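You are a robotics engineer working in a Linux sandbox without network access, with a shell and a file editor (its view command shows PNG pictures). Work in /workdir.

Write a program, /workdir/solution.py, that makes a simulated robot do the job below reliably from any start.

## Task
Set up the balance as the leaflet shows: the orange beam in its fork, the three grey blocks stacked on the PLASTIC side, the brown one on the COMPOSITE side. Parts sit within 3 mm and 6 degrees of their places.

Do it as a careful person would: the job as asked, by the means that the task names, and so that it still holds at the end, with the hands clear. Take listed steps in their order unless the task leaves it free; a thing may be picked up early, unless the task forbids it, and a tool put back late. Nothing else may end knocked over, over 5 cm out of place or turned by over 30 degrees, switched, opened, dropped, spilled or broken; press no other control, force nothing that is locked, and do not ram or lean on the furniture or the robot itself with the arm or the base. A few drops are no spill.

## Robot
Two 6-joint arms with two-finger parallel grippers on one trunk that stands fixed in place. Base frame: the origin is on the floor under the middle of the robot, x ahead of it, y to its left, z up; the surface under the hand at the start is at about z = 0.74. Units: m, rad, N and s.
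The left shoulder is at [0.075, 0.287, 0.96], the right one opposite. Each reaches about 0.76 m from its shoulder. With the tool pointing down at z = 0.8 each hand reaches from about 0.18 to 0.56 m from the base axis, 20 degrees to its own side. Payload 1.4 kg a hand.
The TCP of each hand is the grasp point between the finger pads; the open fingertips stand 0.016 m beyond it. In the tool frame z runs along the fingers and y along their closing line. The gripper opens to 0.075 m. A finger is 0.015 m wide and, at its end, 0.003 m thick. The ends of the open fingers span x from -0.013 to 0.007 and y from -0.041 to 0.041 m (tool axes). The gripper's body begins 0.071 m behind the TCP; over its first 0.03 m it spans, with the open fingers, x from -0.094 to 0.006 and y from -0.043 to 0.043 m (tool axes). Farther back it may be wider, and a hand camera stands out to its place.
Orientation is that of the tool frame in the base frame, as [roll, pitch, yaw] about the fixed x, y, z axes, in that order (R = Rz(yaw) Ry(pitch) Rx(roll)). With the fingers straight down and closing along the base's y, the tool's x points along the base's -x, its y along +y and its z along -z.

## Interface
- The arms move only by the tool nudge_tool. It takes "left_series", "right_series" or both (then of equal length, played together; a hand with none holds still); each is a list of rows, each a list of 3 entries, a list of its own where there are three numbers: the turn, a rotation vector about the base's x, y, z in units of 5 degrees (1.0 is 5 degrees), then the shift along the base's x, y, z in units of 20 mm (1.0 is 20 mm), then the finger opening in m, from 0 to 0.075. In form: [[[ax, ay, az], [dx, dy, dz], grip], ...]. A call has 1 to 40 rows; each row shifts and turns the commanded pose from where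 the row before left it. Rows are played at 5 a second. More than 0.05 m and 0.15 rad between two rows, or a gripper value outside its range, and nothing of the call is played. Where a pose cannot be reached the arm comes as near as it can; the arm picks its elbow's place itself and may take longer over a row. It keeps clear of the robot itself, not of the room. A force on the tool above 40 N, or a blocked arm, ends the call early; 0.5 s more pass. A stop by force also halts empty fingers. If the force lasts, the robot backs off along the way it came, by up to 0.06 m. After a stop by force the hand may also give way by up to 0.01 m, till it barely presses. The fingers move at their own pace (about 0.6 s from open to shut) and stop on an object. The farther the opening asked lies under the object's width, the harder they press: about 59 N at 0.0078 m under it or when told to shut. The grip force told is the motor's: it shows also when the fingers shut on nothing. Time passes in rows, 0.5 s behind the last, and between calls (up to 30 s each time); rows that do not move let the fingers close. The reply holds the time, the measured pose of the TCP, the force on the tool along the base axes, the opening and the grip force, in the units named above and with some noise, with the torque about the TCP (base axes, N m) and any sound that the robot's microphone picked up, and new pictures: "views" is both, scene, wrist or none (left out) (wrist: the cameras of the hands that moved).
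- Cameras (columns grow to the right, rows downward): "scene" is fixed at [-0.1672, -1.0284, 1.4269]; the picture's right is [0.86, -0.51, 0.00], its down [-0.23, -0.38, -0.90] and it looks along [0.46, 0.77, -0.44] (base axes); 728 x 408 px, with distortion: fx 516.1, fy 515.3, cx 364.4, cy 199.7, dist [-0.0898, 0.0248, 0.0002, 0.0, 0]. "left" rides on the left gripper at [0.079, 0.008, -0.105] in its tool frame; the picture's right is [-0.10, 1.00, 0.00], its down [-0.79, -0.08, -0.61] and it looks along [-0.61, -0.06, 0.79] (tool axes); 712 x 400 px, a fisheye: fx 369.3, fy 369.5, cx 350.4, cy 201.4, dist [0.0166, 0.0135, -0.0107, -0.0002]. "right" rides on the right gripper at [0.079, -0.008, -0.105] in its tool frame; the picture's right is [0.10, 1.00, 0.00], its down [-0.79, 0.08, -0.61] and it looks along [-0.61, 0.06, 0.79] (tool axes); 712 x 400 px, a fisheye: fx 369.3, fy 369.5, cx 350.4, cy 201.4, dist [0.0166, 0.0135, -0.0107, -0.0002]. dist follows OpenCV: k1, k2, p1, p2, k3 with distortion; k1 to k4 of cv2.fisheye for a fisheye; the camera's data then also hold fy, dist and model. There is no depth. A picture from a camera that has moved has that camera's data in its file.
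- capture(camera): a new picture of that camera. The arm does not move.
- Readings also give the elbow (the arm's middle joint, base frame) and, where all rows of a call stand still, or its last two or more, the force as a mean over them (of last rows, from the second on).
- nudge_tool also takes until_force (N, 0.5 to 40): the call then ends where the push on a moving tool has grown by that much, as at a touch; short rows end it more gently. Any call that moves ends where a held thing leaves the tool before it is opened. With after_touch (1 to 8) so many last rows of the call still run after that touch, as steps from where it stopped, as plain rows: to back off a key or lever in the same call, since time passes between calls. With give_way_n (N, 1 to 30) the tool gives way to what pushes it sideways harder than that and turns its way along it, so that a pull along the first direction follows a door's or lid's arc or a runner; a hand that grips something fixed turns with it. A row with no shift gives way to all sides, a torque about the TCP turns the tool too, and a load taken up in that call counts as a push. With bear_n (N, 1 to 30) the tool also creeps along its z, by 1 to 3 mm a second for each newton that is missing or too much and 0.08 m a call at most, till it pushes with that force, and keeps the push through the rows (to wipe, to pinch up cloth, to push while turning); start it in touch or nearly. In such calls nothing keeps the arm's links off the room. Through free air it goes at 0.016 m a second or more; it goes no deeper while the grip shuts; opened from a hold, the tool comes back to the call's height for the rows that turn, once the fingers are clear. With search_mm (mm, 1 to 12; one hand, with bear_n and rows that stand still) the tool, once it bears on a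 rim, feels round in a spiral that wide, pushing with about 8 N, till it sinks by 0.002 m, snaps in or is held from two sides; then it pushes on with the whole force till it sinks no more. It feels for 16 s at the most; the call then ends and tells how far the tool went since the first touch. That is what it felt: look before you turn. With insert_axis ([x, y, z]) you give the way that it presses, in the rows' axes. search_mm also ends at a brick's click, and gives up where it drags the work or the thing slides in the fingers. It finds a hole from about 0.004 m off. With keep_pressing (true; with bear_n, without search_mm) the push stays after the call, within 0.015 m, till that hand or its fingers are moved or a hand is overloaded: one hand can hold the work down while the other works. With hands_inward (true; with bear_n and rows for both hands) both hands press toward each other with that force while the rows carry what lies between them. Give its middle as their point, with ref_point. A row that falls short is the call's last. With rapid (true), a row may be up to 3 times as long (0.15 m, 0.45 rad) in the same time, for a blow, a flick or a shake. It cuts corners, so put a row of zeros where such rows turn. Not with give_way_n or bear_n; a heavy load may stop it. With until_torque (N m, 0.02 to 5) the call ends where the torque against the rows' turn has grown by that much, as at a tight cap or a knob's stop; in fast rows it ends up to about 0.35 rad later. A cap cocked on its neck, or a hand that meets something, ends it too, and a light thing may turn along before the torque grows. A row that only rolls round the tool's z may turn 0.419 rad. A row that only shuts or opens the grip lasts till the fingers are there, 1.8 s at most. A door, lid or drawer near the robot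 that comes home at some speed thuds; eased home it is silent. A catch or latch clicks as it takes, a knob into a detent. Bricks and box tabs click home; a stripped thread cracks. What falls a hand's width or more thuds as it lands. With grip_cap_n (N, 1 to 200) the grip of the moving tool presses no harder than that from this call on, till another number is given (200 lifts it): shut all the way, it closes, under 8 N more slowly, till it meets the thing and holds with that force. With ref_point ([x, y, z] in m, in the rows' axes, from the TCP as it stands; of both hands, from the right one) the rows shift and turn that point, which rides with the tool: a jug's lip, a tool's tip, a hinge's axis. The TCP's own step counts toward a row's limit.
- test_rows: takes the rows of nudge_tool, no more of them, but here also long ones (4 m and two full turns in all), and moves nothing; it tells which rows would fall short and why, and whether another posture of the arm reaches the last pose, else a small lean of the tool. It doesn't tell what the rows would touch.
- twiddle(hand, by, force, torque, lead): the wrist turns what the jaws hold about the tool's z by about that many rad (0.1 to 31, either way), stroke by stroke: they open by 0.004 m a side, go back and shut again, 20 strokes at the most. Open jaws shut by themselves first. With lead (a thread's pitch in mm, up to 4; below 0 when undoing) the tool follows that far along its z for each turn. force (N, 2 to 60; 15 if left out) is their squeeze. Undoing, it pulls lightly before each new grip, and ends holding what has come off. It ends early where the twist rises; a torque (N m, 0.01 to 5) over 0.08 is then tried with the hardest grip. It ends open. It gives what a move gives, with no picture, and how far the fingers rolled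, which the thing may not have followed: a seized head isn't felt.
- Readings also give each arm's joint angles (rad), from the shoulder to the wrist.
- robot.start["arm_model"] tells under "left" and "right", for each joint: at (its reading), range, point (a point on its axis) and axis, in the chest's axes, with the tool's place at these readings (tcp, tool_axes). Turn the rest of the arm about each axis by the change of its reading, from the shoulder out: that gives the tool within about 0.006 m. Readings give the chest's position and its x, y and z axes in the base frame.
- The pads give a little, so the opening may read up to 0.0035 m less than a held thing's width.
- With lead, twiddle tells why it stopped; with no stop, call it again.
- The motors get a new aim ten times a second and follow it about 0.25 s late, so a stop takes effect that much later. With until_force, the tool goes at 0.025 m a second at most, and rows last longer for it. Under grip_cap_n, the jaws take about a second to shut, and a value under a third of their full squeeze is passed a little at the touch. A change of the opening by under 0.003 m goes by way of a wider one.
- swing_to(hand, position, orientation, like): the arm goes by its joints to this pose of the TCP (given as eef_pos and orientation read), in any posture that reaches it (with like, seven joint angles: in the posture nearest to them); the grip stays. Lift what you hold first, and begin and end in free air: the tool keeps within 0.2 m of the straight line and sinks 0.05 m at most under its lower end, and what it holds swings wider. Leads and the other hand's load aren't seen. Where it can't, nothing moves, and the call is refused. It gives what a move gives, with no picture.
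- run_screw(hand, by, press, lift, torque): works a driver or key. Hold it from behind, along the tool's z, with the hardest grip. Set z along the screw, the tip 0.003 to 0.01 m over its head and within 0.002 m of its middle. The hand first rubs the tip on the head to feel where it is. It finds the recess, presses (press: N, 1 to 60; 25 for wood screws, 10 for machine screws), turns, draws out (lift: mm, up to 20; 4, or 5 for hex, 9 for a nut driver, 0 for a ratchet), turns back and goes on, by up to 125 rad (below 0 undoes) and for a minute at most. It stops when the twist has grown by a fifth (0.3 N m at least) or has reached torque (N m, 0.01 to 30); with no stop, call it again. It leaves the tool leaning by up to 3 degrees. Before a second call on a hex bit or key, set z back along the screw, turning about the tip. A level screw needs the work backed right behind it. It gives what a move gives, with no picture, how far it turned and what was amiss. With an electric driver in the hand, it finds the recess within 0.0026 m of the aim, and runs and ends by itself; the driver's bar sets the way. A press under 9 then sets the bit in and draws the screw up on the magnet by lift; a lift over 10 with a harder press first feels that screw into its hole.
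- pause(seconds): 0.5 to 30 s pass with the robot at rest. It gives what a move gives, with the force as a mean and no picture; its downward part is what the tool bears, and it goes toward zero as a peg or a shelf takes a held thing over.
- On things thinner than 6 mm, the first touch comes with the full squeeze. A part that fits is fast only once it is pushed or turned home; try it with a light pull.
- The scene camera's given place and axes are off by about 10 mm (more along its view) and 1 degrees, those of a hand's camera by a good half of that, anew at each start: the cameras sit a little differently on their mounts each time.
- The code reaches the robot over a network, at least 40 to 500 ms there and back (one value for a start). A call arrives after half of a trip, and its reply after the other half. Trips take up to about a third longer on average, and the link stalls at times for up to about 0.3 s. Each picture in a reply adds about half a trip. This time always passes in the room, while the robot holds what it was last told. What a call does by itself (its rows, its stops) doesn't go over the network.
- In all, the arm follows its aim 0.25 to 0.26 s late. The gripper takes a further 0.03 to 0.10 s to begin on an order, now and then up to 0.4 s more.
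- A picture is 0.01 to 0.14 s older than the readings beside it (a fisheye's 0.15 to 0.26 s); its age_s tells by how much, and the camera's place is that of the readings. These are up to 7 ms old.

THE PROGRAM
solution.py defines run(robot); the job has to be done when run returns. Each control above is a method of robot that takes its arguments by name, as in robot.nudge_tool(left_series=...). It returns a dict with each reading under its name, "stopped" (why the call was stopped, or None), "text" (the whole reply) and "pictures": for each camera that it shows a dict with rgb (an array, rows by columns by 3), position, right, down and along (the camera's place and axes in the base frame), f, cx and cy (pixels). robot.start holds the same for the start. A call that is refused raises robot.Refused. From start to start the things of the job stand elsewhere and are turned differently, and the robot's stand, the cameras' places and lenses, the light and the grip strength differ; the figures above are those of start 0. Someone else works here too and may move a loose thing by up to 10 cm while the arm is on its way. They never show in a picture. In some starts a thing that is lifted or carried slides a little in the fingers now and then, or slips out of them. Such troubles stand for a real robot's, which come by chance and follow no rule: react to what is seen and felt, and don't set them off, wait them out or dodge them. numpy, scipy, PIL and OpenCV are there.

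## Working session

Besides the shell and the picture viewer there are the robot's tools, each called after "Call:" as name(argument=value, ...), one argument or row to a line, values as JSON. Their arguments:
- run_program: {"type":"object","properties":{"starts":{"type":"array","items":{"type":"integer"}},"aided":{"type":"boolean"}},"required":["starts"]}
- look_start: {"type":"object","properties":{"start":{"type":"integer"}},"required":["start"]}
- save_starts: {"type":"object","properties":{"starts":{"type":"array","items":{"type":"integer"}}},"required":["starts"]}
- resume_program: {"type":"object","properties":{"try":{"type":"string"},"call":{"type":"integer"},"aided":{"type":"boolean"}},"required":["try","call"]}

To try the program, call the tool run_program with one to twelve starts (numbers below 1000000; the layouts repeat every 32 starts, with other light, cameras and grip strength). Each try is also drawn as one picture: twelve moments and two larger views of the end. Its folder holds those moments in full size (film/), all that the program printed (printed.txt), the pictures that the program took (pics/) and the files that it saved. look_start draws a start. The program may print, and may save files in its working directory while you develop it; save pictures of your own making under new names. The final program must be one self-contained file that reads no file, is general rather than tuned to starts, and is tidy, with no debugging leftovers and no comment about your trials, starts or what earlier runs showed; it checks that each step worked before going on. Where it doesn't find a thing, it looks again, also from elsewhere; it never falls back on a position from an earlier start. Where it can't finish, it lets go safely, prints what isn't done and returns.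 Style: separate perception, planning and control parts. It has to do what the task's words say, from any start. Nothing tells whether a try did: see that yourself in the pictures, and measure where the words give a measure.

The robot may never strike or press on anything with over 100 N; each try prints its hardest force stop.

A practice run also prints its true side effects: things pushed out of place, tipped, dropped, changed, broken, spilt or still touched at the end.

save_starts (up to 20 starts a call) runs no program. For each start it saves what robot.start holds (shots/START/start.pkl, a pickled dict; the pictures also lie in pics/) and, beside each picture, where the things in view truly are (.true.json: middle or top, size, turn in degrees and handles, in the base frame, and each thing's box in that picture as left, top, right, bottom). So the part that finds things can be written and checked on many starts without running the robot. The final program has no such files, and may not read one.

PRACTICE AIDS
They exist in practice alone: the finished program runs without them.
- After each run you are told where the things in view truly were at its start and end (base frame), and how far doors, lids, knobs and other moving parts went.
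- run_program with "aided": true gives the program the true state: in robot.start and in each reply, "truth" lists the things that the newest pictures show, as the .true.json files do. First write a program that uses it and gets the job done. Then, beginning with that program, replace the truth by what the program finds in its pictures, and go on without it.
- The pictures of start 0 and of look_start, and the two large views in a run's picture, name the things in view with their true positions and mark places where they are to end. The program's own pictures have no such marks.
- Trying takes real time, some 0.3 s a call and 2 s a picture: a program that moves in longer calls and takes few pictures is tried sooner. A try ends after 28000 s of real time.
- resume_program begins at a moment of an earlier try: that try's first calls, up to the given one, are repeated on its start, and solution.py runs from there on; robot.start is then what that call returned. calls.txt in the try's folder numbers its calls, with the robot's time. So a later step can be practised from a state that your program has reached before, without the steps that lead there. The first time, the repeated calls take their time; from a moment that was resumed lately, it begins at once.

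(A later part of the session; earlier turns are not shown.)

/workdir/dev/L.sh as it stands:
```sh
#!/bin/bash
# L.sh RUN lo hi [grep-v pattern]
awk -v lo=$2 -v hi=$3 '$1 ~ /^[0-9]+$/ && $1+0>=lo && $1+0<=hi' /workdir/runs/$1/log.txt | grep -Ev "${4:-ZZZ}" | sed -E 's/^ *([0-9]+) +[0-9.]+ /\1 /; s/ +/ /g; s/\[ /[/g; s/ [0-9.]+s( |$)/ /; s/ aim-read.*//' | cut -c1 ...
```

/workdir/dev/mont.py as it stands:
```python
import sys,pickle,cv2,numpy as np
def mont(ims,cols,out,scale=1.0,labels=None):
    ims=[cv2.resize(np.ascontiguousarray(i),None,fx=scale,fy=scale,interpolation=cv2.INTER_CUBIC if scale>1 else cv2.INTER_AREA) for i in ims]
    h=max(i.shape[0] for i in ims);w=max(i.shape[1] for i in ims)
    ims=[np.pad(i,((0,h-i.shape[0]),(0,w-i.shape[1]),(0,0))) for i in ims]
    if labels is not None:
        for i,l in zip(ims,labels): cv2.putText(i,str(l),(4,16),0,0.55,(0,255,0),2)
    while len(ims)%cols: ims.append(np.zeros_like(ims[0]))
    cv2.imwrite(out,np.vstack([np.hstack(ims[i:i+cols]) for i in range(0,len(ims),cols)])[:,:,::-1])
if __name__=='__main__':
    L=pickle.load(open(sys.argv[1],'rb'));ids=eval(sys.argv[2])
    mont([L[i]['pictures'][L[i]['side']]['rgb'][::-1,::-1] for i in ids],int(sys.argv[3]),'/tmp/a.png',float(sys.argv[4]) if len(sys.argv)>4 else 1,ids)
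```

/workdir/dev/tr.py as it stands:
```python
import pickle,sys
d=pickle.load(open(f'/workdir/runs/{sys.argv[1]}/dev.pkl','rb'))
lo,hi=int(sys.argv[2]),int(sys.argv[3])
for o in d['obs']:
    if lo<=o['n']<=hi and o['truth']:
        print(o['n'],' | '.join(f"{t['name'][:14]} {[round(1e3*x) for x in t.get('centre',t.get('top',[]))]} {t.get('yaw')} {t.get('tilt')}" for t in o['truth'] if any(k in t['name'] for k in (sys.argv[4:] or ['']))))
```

```bash
cd /workdir; awk '$1>=36 && $1<=60' runs/022_start87/log.txt | cut -c1-200; python dev/tr.py 022_start87 30 76 beam stand; dev/L.sh 022_start87 165 262 "route|move" | cut -c1-170
```

```text
  36   96.7   look l [-0.3  0.2  0.1 -0.  -0.1  0.1] st:0.97/248 be:0.99/72 0.2s  inhand [-2.   0.6  1.2  0.1  0.5  0.3]
  36   96.7 align True [ 0.3  0.4 -0.1 -0.5  0.2  0.3] 0.3s
  37   99.5 move       [ 1.4  1.1  1.6  0.4  0.1 -0.6] aim-read [ 1.8 -1.2  6.4] 0.0s
  38  100.9 move       [ 1.7  1.2  1.8  0.5 -0.3 -0.2] aim-read [-0.2  3.   1.8] 0.0s
  39  102.4 move       [ 1.7  1.   0.4  0.4 -0.3 -0.6] aim-read [ 1.6  3.2 17.1] 0.0s
  40  102.4   look l [-0.3 -1.3  0.4  0.1 -0.2  0. ] st:0.98/196 be:1.00/65 0.1s  inhand [-2.   0.6  1.2  0.1  0.4  0.3]
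  41  104.3 move       [ 1.9  1.6 -0.8 -0.1  0.  -0.8] aim-read [ 1.1  3.2 19.7] 0.0s
  42  105.7 move       [ 1.8  1.5 -1.  -0.1 -0.1 -0.8] aim-read [ 0.4  3.9 20.7] 0.0s
  43  107.0 move       [ 1.9  1.5 -0.7 -0.  -0.  -0.8] aim-read [-0.   4.7 21.7] 0.0s
  44  107.0   look l [ 0.2 -0.3  0.1  0.   0.1 -0.1] st:0.99/196 be:1.00/65 0.2s  inhand [-2.   0.6  1.3  0.1  0.3  0.3]
  44  107.0 align True [ 1.6  1.4 -0.9  0.1 -0.4 -0.7] 0.4s
  45  109.4 move       [ 1.2  1.1  4.6  0.1 -0.3 -0.5] aim-read [-2.2  6.3  0. ] 0.0s
  46  111.2 move       [ 0.5  1.1  2.8  0.3 -0.3  0.1] aim-read [-3.4  6.4 -1.5] 0.0s
  47  112.5 move       [ 0.3  0.8  2.3  0.4 -0.1 -0. ] aim-read [-3.9  6.   4.1] 0.0s
  48  112.5   look l [ 0.1  1.1  0.8 -0.1 -0.   0.1] st:0.98/196 be:1.00/60 0.2s  inhand [-2.   0.6  1.3  0.1  0.3  0.3]
  49  114.6 move       [ 0.3  1.3  3.1  0.4  0.1 -0.2] aim-read [-4.5  4.   2.5] 0.0s
  50  116.0 move       [ 0.1  1.1  2.1  0.3 -0.  -0. ] aim-read [-6.6  5.2 -5.8] 0.0s
  51  117.3 move       [ 0.2  1.   1.5  0.1 -0.1 -0.1] aim-read [ -8.2   6.4 -11.2] 0.0s
  52  117.3   look l [-0.   1.7  0.4 -0.   0.   0.1] st:0.98/195 be:1.00/60 0.2s  inhand [-2.   0.6  1.3  0.   0.2  0.3]
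  53  119.2 move       [ 0.   1.1  3.2  0.4 -0.  -0.2] aim-read [ -8.4   5.5 -14.1] 0.0s
  54  120.6 move       [ 0.1  1.2  3.   0.4 -0.1 -0.2] aim-read [ -8.4   5.  -14.8] 0.0s
  55  122.0 move       [ 0.1  1.2  2.9  0.4 -0.  -0.2] aim-read [ -9.3   5.1 -16.8] 0.0s
  56  122.0   look l [-0.1  0.2  0.1 -0.1 -0.  -0. ] st:0.99/195 be:1.00/60 0.2s  inhand [-2.   0.6  1.4  0.   0.2  0.3]
  57  124.0 move       [ 0.1  1.2  2.8  0.5 -0.  -0.2] aim-read [-10.6   5.7 -19.5] 0.0s
  58  125.4 move       [ 0.2  1.4  2.9  0.4 -0.1 -0.2] aim-read [-11.7   6.  -20.5] 0.0s
  59  126.8 move       [ 0.2  1.3  2.6  0.4 -0.  -0.2] aim-read [-12.8   6.3 -22.9] 0.0s
  60  126.8   look l [ 0.1  0.5 -0.  -0.1  0.  -0. ] st:0.99/194 be:1.00/60 0.2s  inhand [-2.   0.5  1.4 -0.   0.2  0.3]
32 orange beam [625, 139, 934] -86.0 0 | balance stand [627, 140, 796] -90.0 0
34 orange beam [624, 140, 845] -86.0 1 | balance stand [627, 140, 796] -90.0 0
36 orange beam [623, 140, 835] -87.0 1 | balance stand [627, 140, 796] -90.0 0
40 orange beam [625, 138, 816] -88.0 0 | balance stand [627, 140, 796] -90.0 0
44 orange beam [625, 138, 816] -88.0 0 | balance stand [627, 140, 796] -90.0 0
48 orange beam [625, 140, 813] -87.0 0 | balance stand [627, 140, 796] -90.0 0
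52 orange beam [625, 140, 813] -88.0 0 | balance stand [627, 140, 796] -90.0 0
56 orange beam [625, 140, 813] -88.0 0 | balance stand [627, 140, 796] -90.0 0
60 orange beam [625, 140, 813] -88.0 0 | balance stand [627, 140, 796] -90.0 0
64 orange beam [625, 139, 813] -88.0 1 | balance stand [627, 140, 796] -90.0 0
68 orange beam [625, 140, 813] -88.0 1 | balance stand [627, 140, 796] -90.0 0
72 orange beam [625, 140, 813] -88.0 0 | balance stand [627, 140, 796] -90.0 0
76 orange beam [610, 149, 843] -84.0 1 | balance stand [627, 140, 796] -90.0 0
165 look l [-1.9 0.5 -1.4 -0. -0.1 -0.5] be:0.98/122 
165 review 0 placed 
165 fetch the beam in its fork
165 choose_pick left beam at [642.9 469. 812. ] grasp 12 turned 0 
168 look l [1.2 0.5 0.3 0.6 0.6 0. ] be:1.00/393 
170 look l [-0.6 0.1 -0.6 0.1 -0.1 -0. ] be:1.00/359 
170 align True [-2. -1.1 -1.6 0. -0.3 0.2] 
172 look l [0. 0.2 0.2 0. -0.1 0. ] be:1.00/296 
172 align True [1.3 -0.5 0.1 -0.4 -0.2 0.1] 
172 take left beam 
173 shut 52.5 
175 look l [0. 0. 0. 0. -0. -0.] be:1.00/272 inhand [1. 0.1 0.3 -0.2 -0.1 0.1]
175 deliver left the beam in its fork
177 look l [-0.1 -0.5 -1.8 -0.3 -0.1 0.5] st:0.95/447 be:0.99/273 inhand [0.9 0. 0.2 -0.3 -0.4 0.1]
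179 look l [-1. -0.6 0.6 -0.2 0.1 -0. ] st:0.99/494 be:0.99/272 inhand [1.1 0.1 -0.1 -0.3 -0.3 0.1]
179 align True [2.1 2.3 1.3 -0.3 0.4 -0.3] 
181 look l [0.2 -0.1 0.1 0.1 -0. 0. ] st:0.98/469 be:0.99/272 inhand [1.1 0.1 -0.1 -0.3 -0.2 0.1]
181 align True [0.9 0.4 1.1 -0. 0.3 -0.2] 
183 look l [-0.1 -0.1 0.3 0. 0. -0. ] st:0.97/359 be:0.98/260 inhand [1.2 0.1 -0.4 -0.2 0.4 0. ]
183 align True [-0. -0.4 0.4 0.6 0.4 -0.1] 
187 look l [1. -0. 0.6 -0.1 0.2 -0. ] st:0.99/327 be:0.96/247 inhand [1.2 0.1 -0.3 -0.2 0. 0. ]
191 look l [0.2 0.1 0.1 0. -0.1 -0. ] st:0.99/326 be:0.96/247 inhand [1.1 0.1 -0.2 -0.2 -0. 0. ]
191 align True [-0. -0.6 -1.1 -0.4 0.4 -0.1] 
191 release left beam stand 
192 let_go 70.3 
194 look l [-0.7 0.1 -0.3 0.2 -0.1 -0. ] st:0.97/424 be:0.99/335 | beam [-0.1 -1. 0.2 -0. 0.1 -0.1]
194 inspect beam
197 look l [0.8 1.1 -2.6 -0.2 0. 0.2] st:0.89/356 gr:0.99/74 be:0.99/380 br:1.00/160 | beam [-0.4 -1.3 0.7 0.1 0. -0.2]
197 review 0 placed be[-0.4 -1.3 0.7 0.1 0. -0.2] 
197 fetch the beam in its fork
197 choose_pick right beam at [633.1 145.1 838.7] grasp 4 turned 0 
201 look r [-2. -2.5 4.6 -0.4 0.1 -1.3] st:0.93/215 gr:0.98/62 be:0.99/181 | beam [-0.1 -0.9 0.2 -0. 0.1 -0.2]
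203 look r [-0.5 -0.3 0.5 -0.1 0.4 -0.1] st:0.94/216 gr:0.84/25 be:0.99/130 | beam [0.8 1. 0. 0.2 0.3 -0.5]
203 align True [-0.1 -0.6 -1.1 0. 1.4 -0.5] 
205 look r [0.6 1.6 -0.1 -0. -0.2 0.2] st:0.98/299 be:0.97/113 | beam [0. 0.1 -0. -0. 0.1 -0.7]
208 look r [-0.1 -0.2 -0.1 0. -0. -0.1] st:0.98/299 be:1.00/111 | beam [0.1 0.4 0.1 0.1 0.2 -0.9]
208 align True [0.4 0.5 -0.3 -0.4 0.1 0.3] 
208 take right beam 
209 shut 21.6 
211 look r [0.2 -3. -0.7 0.1 -0. -0.2] st:0.98/403 be:0.99/132 inhand [0.1 0. -0.8 -0.4 0.2 -0.5]
211 deliver right the beam in its fork
213 look r [0.6 1.8 -0.2 0. -0. 0. ] st:0.96/407 be:1.00/134 inhand [0.2 -0.1 -0.7 -0.6 -0. -0.7]
216 look r [-0.1 -1.8 -0.4 -0. -0. -0.1] st:0.99/408 be:0.98/132 inhand [0.2 -0. -0.9 -0.5 0.2 -0.6]
218 look r [0.1 0.1 0.2 0. -0. -0. ] st:0.99/405 be:0.97/133 inhand [0.1 -0.1 -1.1 -0.6 0.4 -0.6]
218 align True [0.5 0.6 1.2 -0.5 0.1 -0.5] 
221 look r [-0.1 1.1 0.2 -0. 0. 0. ] st:0.97/402 be:0.96/134 inhand [0.2 -0.1 -1.2 -0.7 0.6 -0.5]
221 align True [0.7 0.5 -0.1 -0.3 -0.5 -0.5] 
225 look r [-0.4 0.4 0.7 0.1 0. 0.1] st:0.98/317 be:0.88/122 inhand [0.3 -0.1 -1.5 -0.9 0.7 -0.6]
225 align True [0.6 1.1 1.1 0. 0.4 0.3] 
228 look r [-0.7 -0.1 0.2 -0.1 -0.1 0.1] st:0.99/275 be:0.95/111 inhand [0.3 -0.1 -1.3 -0.6 0.6 -0.6]
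228 align True [0.7 -0.3 -1. 0.7 0.1 -0.2] 
228 release right beam stand 
229 let_go 49.4 
231 look r [-0.1 -1.6 -0.5 -0.2 0.3 -0.1] st:0.93/212 gr:0.83/23 be:0.83/132 | beam [0.9 -1.5 -0.1 0.3 0. 1. ]
231 inspect beam
234 look r [1.5 -0.7 -2.1 0.7 -0.4 0.4] st:0.97/356 gr:1.00/149 be:0.99/373 | beam [-0.2 -2.1 -0.1 -0.1 -0.2 1. ]
234 review 0 placed be[-0.2 -2.1 -0.1 -0.1 -0.2 1. ] 
234 fetch the beam in its fork
234 choose_pick right beam at [632.3 144.8 837.9] grasp 4 turned 0 
237 look r [-0.7 0.8 1.5 -0.6 0.2 -0.2] st:0.92/202 gr:0.98/64 be:1.00/200 | beam [0. -2.6 0.3 -0. -0. 0.9]
239 look r [-0.7 -0.5 0.6 -0. 0.3 -0. ] st:0.96/193 gr:0.86/29 be:0.99/134 | beam [0.9 -1. 0. 0.3 0.1 0.8]
239 align True [-0.9 -0.6 -0.6 0.2 0.6 -0.8] 
242 look r [0.5 1.3 -0.3 0.1 -0.2 0. ] st:0.98/300 be:0.99/114 | beam [0.1 -1.2 0.1 -0. 0. 0.2]
242 align True [0.4 -0.5 -0.3 -0.7 0.9 0.3] 
242 take right beam 
243 shut 21.8 
245 look r [0.6 -2.5 -0.8 0.1 -0. -0.2] st:0.99/408 be:0.97/130 inhand [0.5 0.1 0.2 -0. 1.6 -0. ]
245 deliver right the beam in its fork
247 look r [1.8 0.8 -0.4 0.1 0.2 0.2] st:0.98/245 gr:1.00/30 be:1.00/130 inhand [0.5 0.1 -0.4 -0.2 2.2 -0. ]
249 look r [-1.6 0.6 0.5 -0.1 -0.1 -0. ] st:0.98/403 be:0.98/130 inhand [0.5 0. -0.6 -0.2 2.3 -0. ]
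249 align True [2.2 1.7 1.9 1.2 1.1 -0.8] 
252 look r [-0.4 -0.3 0.2 -0. -0.1 -0.1] st:0.95/397 be:0.98/126 inhand [0.6 0.1 -0.7 -0.2 2.3 -0. ]
252 align True [0.3 0.3 -1.5 0.1 0.1 0.1] 
255 look r [-0.1 -1.2 0. 0.1 0.1 0.1] st:0.99/312 be:0.98/115 inhand [0.8 0.2 -0.7 -0.2 2.2 -0. ]
255 align True [0.6 -0. -2. -0.3 0. 0.3] 
258 look r [-0.2 1.4 0.4 -0.1 -0. -0. ] st:0.99/295 be:0.98/106 inhand [0.8 0.2 -0.6 -0.2 2.1 -0. ]
260 look r [-0.2 -0.1 0.2 0. 0. -0. ] st:0.99/293 be:0.99/106 inhand [0.8 0.2 -0.6 -0.2 2. -0. ]
260 align True [0.3 0.3 0.8 -0.3 0.3 -0. ] 
260 release right beam stand 
261 let_go 49.5 
```

```bash
cd /workdir/dev; cat fin.py tru.py; python fin.py '022*'; python tru.py '022*'; cd ..; dev/L.sh 022_start84 78 158 "route" | cut -c1-200
```

```text
from rel import *
# beam (y, yaw) after each step; worst errors at the end in beam frame / stand frame by own estimate
for r in sorted(glob.glob('/workdir/runs/'+sys.argv[1])):
    if not os.path.exists(r+'/dev.pkl'): continue
    O=pickle.load(open(r+'/dev.pkl','rb'))['obs'];tr={}
    for o in O:
        P=poses(o['after']);ib=[k for k,t in enumerate(P) if t[0]=='beam' and t[2]==2]
        if not ib: continue
        n=sum(t[2]==ib[0]+2 for t in P)
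        if not any(t[2] in (0,1) for t in P) and ib[0] in o['seen'] and (n not in tr or o is O[-1] or last_held): tr[n]=mmdeg(twist_between(P[0][1]@seat(),P[ib[0]][1]))[[1,5,4]]
        last_held=any(t[2] in (0,1) for t in P)
    if not ib: continue
    B=P[ib[0]][1];S=P[0][1]@seat();bl=sorted([t for t in P if t[2]==ib[0]+2],key=lambda t:(t[0],t[1][2,3]))
    f=lambda F:' '.join('%.1f'%np.linalg.norm(inbeam(F,t[1])[1][:3]) for t in bl)
    print(r.split('/')[-1],' '.join('%.1f/%.1f'%tuple(v[:2]) for v in tr.values()),'tilt %.1f'%list(tr.values())[-1][2],'| beam',f(B),'| stand',f(S))
import pickle,glob,sys,numpy as np
for r in sorted(glob.glob('/workdir/runs/'+sys.argv[1])):
    try: O=pickle.load(open(r+'/dev.pkl','rb'))['obs']
    except Exception: continue
    S=next((t for o in O for t in (o['truth'] or []) if 'stand' in t['name']),None)
    if not S: continue
    s=np.array(S['centre']);last={}
    for o in O:
        for t in o['truth'] or []:
            c=np.array(t.get('centre',(0,0,0)))
            if 'beam' in t['name']: last['beam']=(c-(s[0],s[1],.807))*1e3,t['yaw'],t['tilt']
            if 'composite' in t['name']: last['br']=(c-(s[0],s[1]-.125,.78))*1e3,t['yaw'],t['tilt']
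            if 'plastic' in t['name']:
                k=int(round((c[2]-.78)/.02-(.2 if o is not O[-1] else 0)));d=(c-(s[0],s[1]+.125,.78+.02*k))*1e3
                if np.abs(d).max()<12 and 0<=k<3: last[f'g{k}']=d,t['yaw'],t['tilt']
    print(r.split('/')[-1],' '.join(f"{k}({','.join('%d'%round(x) for x in v[0])})" for k,v in sorted(last.items())),'yaw',last['beam'][1]%180,'max %.1f'%max(np.linalg.norm(v[0]) for v in last.values()))
022_start64 -0.2/-0.1 -0.2/-0.1 -0.0/-0.4 -0.2/-0.4 0.3/-0.4 tilt 0.5 | beam 0.6 0.9 1.0 1.2 | stand 1.5 1.0 0.9 2.4
022_start65 0.3/0.1 0.2/0.4 -0.2/0.1 0.4/-0.2 -0.4/-0.1 tilt 0.2 | beam 1.3 0.9 1.1 1.6 | stand 1.7 1.5 1.2 1.9
022_start74 0.3/0.1 0.1/-0.4 -0.9/0.2 -0.6/0.1 -0.4/0.0 tilt 0.0 | beam 1.1 1.2 1.9 0.6 | stand 1.3 1.5 2.2 1.0
022_start76 -0.2/-0.1 -0.0/0.0 0.0/-0.6 -0.2/-0.3 tilt 3.8 | beam 0.8 1.0 0.5 | stand 9.0 9.0 8.9
022_start78 3.3/2.4 0.0/-0.0 -0.0/0.0 -0.1/0.1 -0.1/0.1 tilt -0.3 | beam 1.2 1.4 0.4 0.9 | stand 1.4 1.6 0.4 1.3
022_start80 0.4/0.0 0.1/0.1 0.1/-0.3 -0.0/-0.3 0.1/-0.3 tilt 0.1 | beam 0.8 1.1 1.7 0.4 | stand 1.4 0.4 1.1 1.1
022_start82 3.5/-1.2 -0.2/0.6 -0.0/-0.0 -0.2/-0.1 -0.0/-0.1 tilt 0.1 | beam 1.3 0.7 0.7 0.4 | stand 1.4 0.7 0.8 0.5
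022_start83 0.9/-0.2 0.4/-0.2 -0.1/-0.4 -0.6/-0.4 0.1/-0.4 tilt 0.1 | beam 0.8 0.9 1.7 0.4 | stand 1.0 0.4 0.9 0.8
022_start84 -2.9/-0.5 -1.2/0.3 -1.5/-0.3 0.0/-0.5 -1.2/-0.3 tilt 0.7 | beam 0.3 0.6 2.2 2.2 | stand 2.6 1.7 2.4 2.2
022_start87 -1.0/-0.1 -1.1/0.2 -1.3/-0.0 -1.3/0.0 -1.4/0.1 tilt 0.3 | beam 0.6 0.2 1.1 0.7 | stand 1.8 1.8 2.3 1.7
022_start88 1.7/-0.8 -0.9/0.1 -1.3/0.0 -0.5/0.4 -1.4/0.2 tilt -0.3 | beam 1.0 0.7 0.4 0.9 | stand 2.0 1.7 1.3 1.0
022_start92 -0.4/0.0 -0.6/0.1 -0.7/-0.1 -0.8/-0.1 -0.3/0.1 tilt 0.1 | beam 0.4 1.1 1.9 1.1 | stand 0.4 1.5 2.4 0.7
022_start64 beam(0,0,0) br(0,0,-1) g0(1,1,1) g1(1,0,1) g2(2,0,1) yaw 90.0 max 2.2
022_start65 beam(0,0,0) br(-1,0,0) g0(0,0,0) g1(1,-2,0) g2(0,-1,0) yaw 90.0 max 2.2
022_start74 beam(0,0,0) br(-1,0,0) g0(-1,0,0) g1(-1,0,0) g2(0,0,0) yaw 90.0 max 1.0
022_start76 beam(0,2,1) br(-1,5,-8) g0(0,4,8) g1(1,2,8) g2(0,2,-5) yaw 90.0 max 9.5
022_start78 beam(0,0,0) br(0,0,1) g0(-1,0,-1) g1(2,-1,-1) g2(0,0,-1) yaw 90.0 max 2.4
022_start80 beam(0,0,0) br(0,0,0) g0(0,0,0) g1(0,0,0) g2(1,0,0) yaw 90.0 max 1.0
022_start82 beam(1,0,0) br(0,0,0) g0(2,-1,0) g1(0,0,0) g2(0,-1,0) yaw 90.0 max 2.2
022_start83 beam(0,0,0) br(0,-1,0) g0(1,0,0) g1(0,0,0) g2(1,0,0) yaw 90.0 max 1.0
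022_start84 beam(-1,0,0) br(-1,0,-2) g0(0,0,2) g1(1,-1,2) g2(1,-1,2) yaw 90.0 max 2.4
022_start87 beam(-2,0,0) br(-1,1,-1) g0(-1,0,1) g1(-2,-1,1) g2(-1,1,1) yaw 90.0 max 2.4
022_start88 beam(-1,0,0) br(-1,0,1) g0(-1,-1,-1) g1(1,0,-1) g2(1,0,-1) yaw 90.0 max 1.7
022_start92 beam(0,0,0) br(-1,1,0) g0(-1,-1,0) g1(-1,0,0) g2(1,1,0) yaw 90.0 max 1.4
78 look r [-0.3 0.4 -0.3 -0.1 -0.1 -0. ] st:0.98/451 be:0.99/345 br:0.96/118 | beam [0.3 -1.5 0.2 -0. 3.8 0.2]
78 review 2 placed be[0.3 -1.5 0.2 -0. 3.8 0.2] br[0.6 -0.3 -0.1 -0. -0.1 -0.1] 
78 fetch grey block 1 on the PLASTIC tray
78 choose_pick left grey at [509.9 -124.8 750. ] grasp 0 turned 180 
82 look l [4.5 3.7 0.3 -0.9 -0.1 -0.2] st:0.94/410 gr:1.00/142 be:0.98/336 br:0.99/101 gr:1.00/132 | beam [0. -1.7 0.2 0.1 3.9 0.4]
83 move [0.2 0.6 -0.3 -0.1 0.1 0. ]
84 look l [-0.7 0.8 -0.1 0.1 0. -0. ] st:0.91/331 gr:0.98/142 be:0.99/219 br:0.97/100 gr:0.99/160 gr:1.00/92 | beam [-0.1 -0.5 -0.3 -0. 3.7 -0.3]
84 align True [-0.5 1.5 -0.5 0.1 0.7 -0.3] 
85 move [-0.2 -1.1 0.1 0.1 0.2 0.1]
86 look l [-0.1 -0.3 -0.2 -0.2 0. -0.2] st:0.96/270 gr:1.00/124 be:0.99/163 br:0.85/55 gr:1.00/71 gr:0.94/35 | beam [-0.4 -1.2 -0. -0.7 4. 0.3]
86 align True [-0.2 -0.2 -0.1 0.3 0.1 -0.1] 
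86 take left grey 
87 shut 43.7 
88 move [-1.5 -0.2 2.2 0. -0.5 -0. ]
89 look l [0.9 0.2 0.7 -0. 0.2 0. ] st:0.95/374 gr:0.95/100 be:0.96/178 br:1.00/34 gr:1.00/132 gr:0.98/119 | beam [-0.4 -1.1 -0. 0.1 3.7 0.1] inhand [-2.2 0.1 0.7 0.5 -0.5 0.2]
89 deliver left grey block 1 on the PLASTIC tray
91 look l [-0.3 -0.4 -0.7 0.6 -0.1 0. ] st:0.96/408 gr:0.94/100 be:1.00/214 br:1.00/104 | beam [-0. -2. 0.4 0. 3.9 0.5] inhand [-2. 0.2 0.7 0.6 -0.5 0.2]
92 move [-1.1 0.7 0.7 0.1 0. 0.4]
93 look l [-0.9 -0.1 -1.9 0.1 -0.2 -0.1] st:0.98/361 gr:1.00/100 be:0.98/247 | beam [0. -1.5 0.1 0. 3.8 0.3] load [-2.3 0.6 28.2 -0.7 -0.5 -0.1] inhand [-2. 0.3 0.5 0.7 -0.4 0.1]
94 move [0.6 0. 0.3 0. -0. 0. ]
95 look l [0.1 0.1 0. -0. -0. -0. ] st:0.98/357 gr:1.00/100 be:1.00/245 | beam [0. -1.4 0.1 0. 3.8 0.3] load [0.9 0.2 25.2 -0.6 -0.6 -0.2] inhand [-1.7 0.3 0.2 0.7 -0.4 0. ]
95 align True [0.9 0.2 0.2 -0.6 -0.6 -0.2] 
95 put_in_tray left grey beam 
96 move [0.3 -0.8 0.4 0. -0. -0.2]
97 look l [-0.3 -0. -0.1 0. -0. 0.1] st:0.99/372 gr:0.99/100 be:0.99/252 br:1.00/40 | beam [0.1 -1.4 0.1 -0. 3.8 0.3] load [-0.6 -2.3 16.7 -4. 4.4 -0.3] inhand [-1.7 0.4 0.1 0.7 -0.4 0. ]
97 align True [0.6 -0.9 0.6 0.1 -0.1 -0.3] 
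98 move [1. -1. 1.8 -0.3 -0.3 0.1]
99 move [1.7 -0.9 2.7 -0.2 -0.4 0. ]
100 move [-0.5 -0.3 -1. -0.2 0.4 -0. ]
101 look l [0. -0.1 -0.2 0.1 -0. -0. ] st:0.99/365 gr:0.97/100 be:1.00/208 br:1.00/33 | beam [-0.2 -1.4 0.1 0.1 3.8 -1.2] load [-3.4 0.1 5.6 -4.2 5. 1.6] inhand [-1.5 0.4 0.1 0.7 -0.4 0.1]
102 move [-1.7 -0.2 -1.3 -0. -0. 0. ]
103 move [-0.6 0.3 -0.6 -0.1 0. -0.1]
104 look l [0.1 -0.1 0. -0.1 0. -0.1] st:0.99/362 gr:0.98/101 be:1.00/212 br:1.00/34 | beam [-0.2 -1.4 0.1 0. 3.8 -1.4] load [0.2 1.2 5.8 -3.8 5.3 0.2] inhand [-0.9 0.4 0.1 0.8 -0.7 0.2]
104 align True [-0.5 0.4 -0.5 -0. 0.8 0.2] 
105 move [1.3 -0.4 0.8 -0.4 0.6 -0.2]
106 look l [0.7 0.6 0.7 -0.1 0. 0.1] st:0.99/343 gr:0.99/78 be:1.00/202 | beam [-0.2 -1.4 0. -0. 3.8 -1.2] load [-0.4 0.2 0.5 -0.1 0.2 0.8] inhand [-1.6 0.3 -0. 0.7 -0.4 -0. ]
107 move [0.8 0.2 -0.5 0.3 -0.4 -0.2]
108 look l [0. 0.1 0.1 -0.1 0.1 -0.1] st:0.98/344 gr:1.00/76 be:0.99/202 | beam [-0.2 -1.9 0. -0.1 3.8 -0.5] load [-1.2 0.3 0.3 0.5 -0.5 0.3] inhand [-1.9 0.3 0.1 0.7 -0.2 -0.1]
109 move [0.5 0.2 3. 0.1 -0.1 0.1]
110 look l [0.1 -0.4 0. 0.1 0. 0. ] st:0.98/346 gr:1.00/81 be:1.00/210 | beam [-0.1 -2.1 0. -0.1 3.8 -0.2] load [-1.2 -0.3 3.8 0.2 -0.4 0.2] inhand [-2.5 0.3 0.1 0.7 0. -0.1]
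110 PRINT Setback: the grey would not go to its place.
110 recover
112 move [3.4 0.3 2.9 -0.1 0.3 0.1]
113 look l [0.2 0.1 0.1 0.1 0. 0. ] st:0.98/378 gr:1.00/100 be:1.00/297 br:1.00/38 | beam [-0.1 -2.4 0.1 -0.1 3.8 -0.1] inhand [-1.9 0.3 0.2 0.7 -0.3 -0. ]
113 deliver left grey block 1 on the PLASTIC tray
115 look l [-0.1 -2.3 -0.8 0.1 -0.2 0.2] st:0.96/403 gr:0.96/100 be:1.00/210 br:1.00/104 | beam [-0.2 -2.9 0.4 0. 3.8 0. ] inhand [-1.9 0.3 0.3 0.7 -0.3 -0. ]
116 move [0.7 0.2 0.2 -0.1 -0.2 0.2]
117 look l [-0.9 2.1 0. -0.1 0.1 -0.3] st:0.98/353 gr:0.98/100 be:0.99/256 br:1.00/32 | beam [-0.1 -2.5 0.1 0.1 3.8 -0. ] load [1.1 2.5 26. 0. 0.1 0.3] inhand [-1.8 0.3 0.2 0.7 -0.4 -0. ]
117 align True [1.1 2.5 1. 0. 0.1 0.3] 
117 put_in_tray left grey beam 
118 move [0.2 0.5 -0.1 0.3 0.3 -0.1]
119 look l [-0. -0.1 -0.2 -0.1 -0.1 -0. ] st:0.99/371 gr:0.99/100 be:0.99/251 br:1.00/40 | beam [-0.1 -2.4 0.1 -0.1 3.8 -0. ] load [-1.1 -1. 16.1 -3.7 4.6 0. ] inhand [-1.7 0.4 0.2 0.7 -0.4 0. ]
119 align True [0.3 0.4 0.1 0.3 0.1 0. ] 
120 move [-0.3 1.3 -1.3 0.2 0.1 0.1]
121 move [0.1 -0.2 0.6 -0. 0.1 0. ]
122 look l [0.2 0.2 0.2 0.1 0. 0.1] st:0.99/360 gr:0.99/100 be:0.99/215 br:0.97/34 | beam [-0.3 -2.3 0. -0.1 3.8 -0.6] load [-0.1 0.8 7. -3.8 5. 0.6] inhand [-1.1 0.4 0.3 0.8 -0.7 0.1]
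123 move [-0.9 -0.6 0.7 -0.3 0.1 -0.1]
124 look l [0.6 0.3 0.8 -0.3 0.1 -0. ] st:0.99/343 gr:1.00/76 be:0.99/204 | beam [-0.2 -2.3 0. -0. 3.8 -0.4] load [0.1 -0.2 0.2 0.1 -0.1 0.3] inhand [-1.7 0.3 0.1 0.7 -0.4 -0.1]
125 move [0.5 0.7 0. 0. -0.3 -0. ]
126 look l [0.1 -0.1 -0. 0. 0. -0.1] st:0.99/344 gr:1.00/76 be:0.99/203 | beam [-0.2 -2.5 0. -0.2 3.8 -0.3] load [-1.3 0.5 0.9 0.1 -0.5 0.2] inhand [-2. 0.3 0.1 0.7 -0.2 -0.1]
127 move [-0.9 -0.6 0.7 0.1 -0. -0.1]
128 look l [-0.6 -0.2 -1.1 0.2 -0.1 -0.1] st:0.99/343 gr:0.99/79 be:1.00/209 | beam [0.1 -2.3 0. -0. 3.8 -0.5] load [-0.2 -0.6 2.8 0.1 -0.3 0.4] inhand [-2.5 0.3 0.1 0.7 0. -0.1]
129 move [1.5 -0.6 3. -0.1 -0.2 0. ]
130 look l [0.1 0. 0.5 -0. 0. 0.1] st:0.98/345 gr:0.98/83 be:1.00/210 | beam [0.1 -2.2 0. -0.1 3.8 -0.5] load [-0.9 -0.3 3.5 0. -0.3 0.5] inhand [-2.8 0.3 0.2 0.6 0.2 0. ]
130 PRINT Setback: the grey would not go to its place.
130 recover
132 move [0.7 -0.6 1.6 0. 0.2 0.1]
133 look l [0.5 0.5 0.4 -0.1 -0. -0. ] st:0.97/372 gr:1.00/100 be:0.99/302 br:1.00/36 | beam [0.1 -2.4 0.2 -0.1 3.8 -0.4] inhand [-2. 0.2 0.4 0.6 -0.3 0. ]
133 deliver left grey block 1 on the PLASTIC tray
135 look l [0.6 -2.1 0. 0.2 -0. 0.2] st:0.96/402 gr:0.93/100 be:1.00/189 br:1.00/104 | beam [0. -2.6 0.4 0. 3.9 -0.5] inhand [-1.9 0.3 0.4 0.7 -0.4 0.1]
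136 move [1.4 -0.4 0. -0.2 -0.2 0.2]
137 look l [-1.3 1.5 -0.5 -0. -0. -0.2] st:0.98/351 gr:0.99/100 be:0.98/256 br:1.00/32 | beam [0.2 -2.5 0.1 0.1 3.8 -0.4] load [2.4 1.4 26.5 -0.1 0.2 0.3] inhand [-1.8 0.3 0.3 0.7 -0.4 0. ]
137 align True [2.4 1.4 1.5 -0.1 0.2 0.3] 
137 put_in_tray left grey beam 
138 move [0.1 -0. -0.5 0.2 -0.1 -0.2]
139 look l [-0.1 0.1 -0.2 -0. -0.1 -0.1] st:0.99/373 gr:1.00/100 be:0.99/248 br:1.00/40 | beam [0.1 -2.5 0.1 0.1 3.8 -0.4] load [-1.1 -1.4 15.7 -3.8 4.3 -0.1] inhand [-1.7 0.3 0.3 0.7 -0.4 0. ]
139 align True [0.2 0.1 -0.3 0.2 -0.2 -0.1] 
140 move [-0.1 -0.3 1.5 -0.2 -0.1 0. ]
141 move [0.4 -0.5 2. -0.1 -0.2 -0. ]
142 move [0.2 -0.2 -1.1 -0.1 0.1 0.2]
143 look l [-0.4 0.3 -0.4 -0. 0. 0. ] st:0.99/361 gr:0.99/101 be:0.99/214 | beam [-0. -2.4 0.1 -0.1 3.8 -0.8] load [0.6 0.9 5.8 -3.9 4.9 0.7] inhand [-1.1 0.3 0.3 0.7 -0.8 0.2]
144 move [-0.4 0.1 1.3 0.1 0.1 -0.2]
145 look l [1.1 0.1 1.3 -0.1 0.2 0.1] st:0.99/344 gr:0.97/77 be:1.00/201 | beam [-0.1 -2.4 0. 0. 3.8 -1.1] load [-0.9 0.2 0.3 0.5 0.1 0.7] inhand [-1.6 0.3 0.1 0.7 -0.5 0. ]
146 move [0.2 0.3 -0.1 0.1 -0.2 -0.2]
147 look l [0. -0.1 -0.1 -0. -0.1 -0.1] st:0.98/345 gr:1.00/77 be:1.00/201 | beam [-0.1 -2.9 0. -0.2 3.8 -0.3] load [-1.4 0.3 0.9 0.2 -0.6 0.1] inhand [-2. 0.3 0.2 0.6 -0.3 -0.1]
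148 move [-1.6 -0.3 -1.7 0.3 0.2 -0.2]
149 look l [-0.7 -0.6 -0.7 0.1 -0.1 -0. ] st:0.98/343 gr:1.00/76 be:1.00/202 | beam [0. -2.8 0. -0.1 3.8 -0.5] load [0. -0.6 0.3 0.4 -0. 0.4] inhand [-2.3 0.3 0.1 0.6 -0.1 -0.1]
150 move [0.7 -0. 0.4 0. -0. 0. ]
151 look l [0.7 0.1 0.6 -0. 0.1 0.1] st:0.99/346 gr:1.00/79 be:1.00/202 | beam [0.1 -2.9 0. -0.2 3.8 -0.4] load [-1.6 0.4 0.3 0.1 -0.3 0.4] inhand [-2.7 0.3 0.2 0.5 0.1 0. ]
152 move [-1.6 -0.5 -0.2 -0.3 0.1 -0. ]
153 look l [-0.9 -0.1 -0.9 0.1 -0.1 -0. ] st:0.99/343 gr:0.98/81 be:1.00/205 | beam [0. -2.8 0.1 0.2 3.8 -0.7] load [-0.5 -0.4 2. -0.3 0.2 0.6] inhand [-2.9 0.3 0.3 0.5 0.2 0.1]
154 move [1.7 -0.4 0.8 -0.3 -0.2 -0. ]
155 look l [1.1 0.4 0.9 -0.3 0.1 0. ] st:0.99/343 gr:1.00/79 be:1.00/203 | beam [0. -2.8 0. -0.1 3.8 -0.5] load [-1.2 0.3 0.4 0.1 -0.2 0.6] inhand [-3. 0.2 0.3 0.4 0.2 0.1]
155 release left grey beam 
156 let_go 69.6 
157 move [-0.3 1.1 1. -0.1 -0. 0.1]
158 look l [-0.2 0.3 0.1 0.1 -0.1 -0.1] st:0.97/393 gr:0.99/118 be:1.00/288 br:1.00/44 | beam [-0.1 -2.9 0.2 0. 3.7 -0.6]
158 inspect beam
```

```bash
cd /workdir/dev; ls -t | head -40; cat rel.py; grep -l "Job(" *.py
```

```text
slips.py
lf5.py
st.py
lf4.py
lf3.py
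lf2.py
lf.py
D.sh
d4.py
tru.py
d3.py
d2.py
v.py
L.sh
drop.py
hook.py
p1.py
d1.py
p6.py
ed.py
fin.py
k1.py
S.sh
f1.py
rel.py
tr.py
r3.py
ba2.py
dbg.py
q10.py
ev.py
r2.py
z.py
q8.py
q7.py
ex9.py
q9.py
q6.py
q5.py
q4.py
from dbg import *
globals().update(load('i'))
np.set_printoptions(precision=1,suppress=True,linewidth=200)
def poses(st):
    tools=[h['tool'] for h in st['hands']];T=st['things']
    def P(k): 
        if k<2: return tools[k]
        n,l,p,_=T[k-2]; return l if p is None else P(p)@l
    return [(T[k][0],P(k+2),T[k][2]) for k in range(len(T))]
def inbeam(B,M):
    L=inverse(B)@M; end=np.sign(L[0,3]); lev=max(0,round((L[2,3]*1e3+68-2)/20-.5))
    R=L[:3,:3]@turn((0,0,-np.round(yaw_of(L)/(np.pi/2))*np.pi/2))
    return lev,np.r_[(L[:3,3]-tray_place(end,lev)[:3,3])*1e3*(end,1,1),np.degrees(turn_vector(R))*(1,end,1)]
if __name__=='__main__':
  rows={}
  for r in sorted(glob.glob('/workdir/runs/'+sys.argv[1])):
    d=pickle.load(open(r+'/dev.pkl','rb'));O=d['obs']
    for a,b in zip(O,O[1:]):
        A,Bq=poses(a['after']),poses(b['after'])
        if len(A)!=len(Bq): continue
        ib=[k for k,t in enumerate(A) if t[0]=='beam']
        for k,(x,y) in enumerate(zip(A,Bq)):
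            if ib and x[2] in (0,1) and y[2]==ib[0]+2:
                l,m=inbeam(A[ib[0]][1],x[1]);l2,m2=inbeam(Bq[ib[0]][1],y[1])
                S=A[0][1]@seat()
                rows.setdefault((x[0],l),[]).append(f"{r[-7:]:8s}{a['n']:4d} {a['side'][0]} held {m} after {m2[[0,1,5]]} d {(m2-m)[:2]} beam {mmdeg(twist_between(S,A[ib[0]][1]))[[1,4,5]]} {mmdeg(twist_between(S,Bq[ib[0]][1]))[[1,4,5]]}")
  for k in rows:
    if len(sys.argv)<3 or str(k[1]) in sys.argv[2]: print(k,'(outward, far, up)');print('\n'.join(rows[k]).replace('[ ','[').replace('  ',' '))
rp.py
```

```bash
cd /workdir/dev; cat dbg.py rp.py p1.py; cat ed.py
```

```text
import sys,pickle,glob,os,time
sys.path.insert(0,'/workdir/dev')
from mont import mont
import numpy as np,cv2
np.set_printoptions(precision=2,suppress=True,linewidth=200)
G={}
def load(upto='z'):
    names=[n for n in sorted(os.listdir('/workdir/src')) if n[0]<=upto]
    src=''.join(open(f'/workdir/src/{n}').read() for n in names);open('/tmp/lib.py','w').write(src)
    exec(compile(src,'/tmp/lib.py','exec'),G);return G
def overlay(view,bodies,z=2,crop=None,gamma=0.8,reach=2):
    im=cv2.resize(np.clip(255*(view.rgb.clip(0)/255.)**gamma,0,255).astype(np.uint8),None,fx=z,fy=z,interpolation=cv2.INTER_CUBIC);U=[]
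    for b in bodies:
        idx,_,u,n,_=G['visible_edges'](view,b,bodies);lk=b.shape.look[idx]
        if not len(idx): continue
        f,w=view.edges(u,n,lk,reach);ok=((w>0)&(np.abs(f)<1)).any(1)
        u=(u+.5)*z-.5
        if crop is b or (isinstance(crop,list) and b in crop): U.append(u)
        for p,ok in zip(u,ok): cv2.circle(im,(int(p[0]*16),int(p[1]*16)),int(6+3*z),(0,255,0) if ok else (255,0,255),-1,cv2.LINE_AA,4)
    if U:
        U=np.vstack(U);a=np.maximum(U.min(0)-20,0).astype(int);b=(U.max(0)+20).astype(int);im=im[a[1]:b[1],a[0]:b[0]]
    return im[::-1,::-1]
def campose(pic):
    from scipy.spatial.transform import Rotation
    M=np.eye(4);M[:3,:3]=Rotation.from_matrix(np.array([pic['right'],pic['down'],pic['along']]).T).as_matrix();M[:3,3]=pic['position'];return M
def toolpose(r,side):
    from scipy.spatial.transform import Rotation
    M=np.eye(4);M[:3,:3]=Rotation.from_euler('xyz',r[side+'_orientation']).as_matrix();M[:3,3]=r[side+'_eef_pos'];return M
def mmdeg(t): return np.r_[t[:3]*1e3,np.degrees(t[3:])]
"""replay helpers: R=Run('012_start2'); sc,hand,H=R.state(n,'after')"""
from dbg import *
globals().update(load())
from PIL import Image
class FakeRobot:
    Refused=ValueError
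    def __init__(s,st): s.start=st
    def capture(s,camera): return dict(pictures={camera:s.pic})
class Run:
    def __init__(s,name):
        s.dir=sorted(glob.glob(f'/workdir/runs/{name}'))[-1];d=pickle.load(open(s.dir+'/dev.pkl','rb'));s.__dict__.update(d);s.by={o['n']:o for o in s.obs}
        ns=[int(l.split()[0]) for l in open(s.dir+'/calls.txt') if 'capture' in l];fs=sorted((f for f in glob.glob(s.dir+'/pics/*.png') if '/000_' not in f),key=lambda f:int(f.split('/')[-1].split('_')[0]));s.files=dict(zip(ns,fs))
    def state(s,n,when='after'):
        o=s.by[n];S=o[when];rb=FakeRobot(s.start);job=Job(rb);H=job.hands;sc=job.scene
        rb.pic=dict(o['pic'],rgb=np.array(Image.open(s.files[n]).convert('RGB')))
        for h,d in zip(H,S['hands']):
            h.tool.local=d['tool'];h.width=d['width'];h.tool.shape=hand_shape(round(d['width']*1e3));h.camera.local=d['cam'];h.reading=d['reading'];h.aim=d['aim'];h.grip=d['grip']
            c=h.calibration;c.errors,c.covariance,c.remainder,c.begun=d['cal'][:4]
        sc.things=[Body(SHAPES[nm],loc,name=nm) for nm,loc,_,_ in S['things']];al=[h.tool for h in H]+sc.things
        for t,(_,_,p,lost) in zip(sc.things,S['things']): t.parent=None if p is None else al[p];t.lost=lost
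        if S['ground']: sc.ground=Ground(S['ground'][0]);sc.ground.box=S['ground'][1].copy()
        h=H[o['side']=='right'];s.job=job;s.view=View(rb.pic,h.camera);return sc,h
    def show(s,n,when='after',z=1.5,redo=False,plain=False,gamma=0.7):
        sc,h=s.state(n,'before' if redo else when)
        if redo: sc.observe(h)
        im=np.ascontiguousarray(overlay(s.view,[] if plain else sc.present+[h.tool],z,gamma=gamma));cv2.putText(im,str(n),(5,20),0,0.7,(255,255,0),2);return im
def sheet(ims,cols=2,out='/tmp/a.png'):
    ims=ims+[ims[0]*0]*(-len(ims)%cols);cv2.imwrite(out,np.vstack([np.hstack(ims[i:i+cols]) for i in range(0,len(ims),cols)])[...,::-1])
if __name__=='__main__':
    R=Run(sys.argv[1]);o=sys.argv[3] if len(sys.argv)>3 else ''
    ns=eval(sys.argv[2]);sheet([R.show(n,'before' if 'b' in o else 'after',z=2.5 if len(ns)==1 else 1.3 if len(ns)<7 else 0.9,redo='r' in o,plain='p' in o) for n in ns],1 if len(ns)==1 else 2 if len(ns)<7 else 3)
from dbg import *
import json
globals().update(load('g'))
class FH:
    def __init__(s,st,side,rng=None):
        s.side=side;s.sign=1 if side=='left' else -1;s.arm=Arm(st,side);s.calibration=Calibration(s.arm);s.calibration.begun=True
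        if rng is not None: s.calibration.errors=rng.normal(size=20)*Calibration.SIZES*np.r_[.4,.4,.4,1,1,.6,[.4]*6,[.5]*6,.4,.4]
        s.shoulder=s.arm.points[0]+(*s.calibration.errors[18:],0);s.park=s.calibration.tool(tool_pose((0.29,s.sign*0.39,1.0)));s.tool=Body(hand_shape(75),s.park)
def layout(s,rng=None,move=0):
    T={}
    for c in ['scene','left','right']:
        for t in json.load(open(f'/workdir/shots/{s}/pics/000_{c}.true.json'))['things']: T[(t['name'],tuple(t['centre']))]=t
    T=list(T.values());sc=Scene();S=[t for t in T if 'stand' in t['name']]
    S=S[0]['centre'] if S else (0.627,-0.01)
    sc._add(Body(STAND,STAND.on_table(*S[:2],-np.pi/2),name='stand'))
    Lf=[t['centre'] for t in T if 'leaf' in t['name']];Lf=Lf[0] if Lf else (S[0]+0.1,S[1]-0.385)
    sc._add(Body(LEAFLET,LEAFLET.on_table(Lf[0]-0.0945,Lf[1],-np.pi/2),name='leaflet'))
    for t in T:
        n={'orange beam':'beam','plastic block':'grey','composite block':'brown'}.get(t['name'])
        if n: sc._add(Body(SHAPES[n],SHAPES[n].on_table(*t['centre'][:2],(t['yaw']+(90 if n!='beam' else 0))*DEG),name=n))
    sc.ground.box=np.array([[-59,-21],[60,20]])+150
    st=pickle.load(open(f'/workdir/shots/{s}/start.pkl','rb'))
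    return sc,[FH(st,k,rng) for k in('left','right')]
def sim(s,rng=None):
    sc,H=layout(s,rng);P=Planner(sc,H);out=[];t0=time.time();hs=[]
    for st in STEPS:
        name=st.name;par=sc.one(st.bearer);txt=''
        for hop in range(3):
            pk=P.choose_pick([t for t in sc.named(name) if t.parent is None],st)
            if pk is None: txt+='NOPICK';break
            h,t,g,tu=pk;gi=[x is g for x in GRASPS[t.shape]].index(True);t.local=t.local@tu
            def go(T,op,hov=0):
                r=P.route(h,T,op,hov);h.tool.local=T
                if r is not None and t.parent is h.tool: hs.append(round(((r[1]@t.local)[:,2,3].mean()+t.shape.low[2]-TABLE)*1e3))
                return '!' if r is None else ''
            txt+=f'{h.side[0]}{gi}'+('s' if abs(tu[0,1])>.01 else '')+go(t.pose@shifted(g.tool,g.back),g.opening,0.05)
            h.tool.local=t.pose@g.tool;t.attach(h.tool);h.tool.local=raised(h.tool.local,LIFT[t.shape])
            pl=P.final_place(h,t,g,st,0.02);fin=pl is not None
            pl=par.pose@pl if fin else P.waiting_place(h,t,g,st)
            if pl is None: txt+='NOPLACE';break
            if fin: txt+='(%.2f)'%P._final_room(h,t,g,st)[0] if P._final_room(h,t,g,st)[0]<.25 else ''
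            txt+=go(raised(pl@g.tool,LIFT[t.shape]),held_width(t,g.tool),0.015)
            h.tool.local=pl@g.tool;t.attach(par if fin else None);h.tool.local=pl@shifted(g.tool,g.back);txt+=go(h.park,g.opening)
            if fin: t.local=st.place;break
            txt+='>'
        else: txt+='LOOP'
        out.append(txt)
        if 'NO' in txt:
            if name=='beam': t=sc.one('beam');t.parent=par;t.local=seat()
        if name=='brown': sc.one('beam').local=seat(4)
    print(s,' '.join(out),hs,round(time.time()-t0),flush=True)
if __name__=='__main__':
    for s in eval(sys.argv[1]): sim(s,np.random.default_rng(s+int(sys.argv[2])) if len(sys.argv)>2 else None)
def sub(f,a,b,n=1):
    import glob
    f=glob.glob(f'/workdir/src/{f}_*.py')[0] if len(f)==1 else f
    s=open(f).read(); assert s.count(a)>=1,(f,a); open(f,'w').write(s.replace(a,b,n))

def cut(f,a,b,new=''):
    import glob
    f=glob.glob(f'/workdir/src/{f}_*.py')[0];s=open(f).read();i=s.index(a);j=s.index(b,i) if b else len(s);old=s[i:j];open(f,'w').write(s[:i]+new+s[j:]);return old
```

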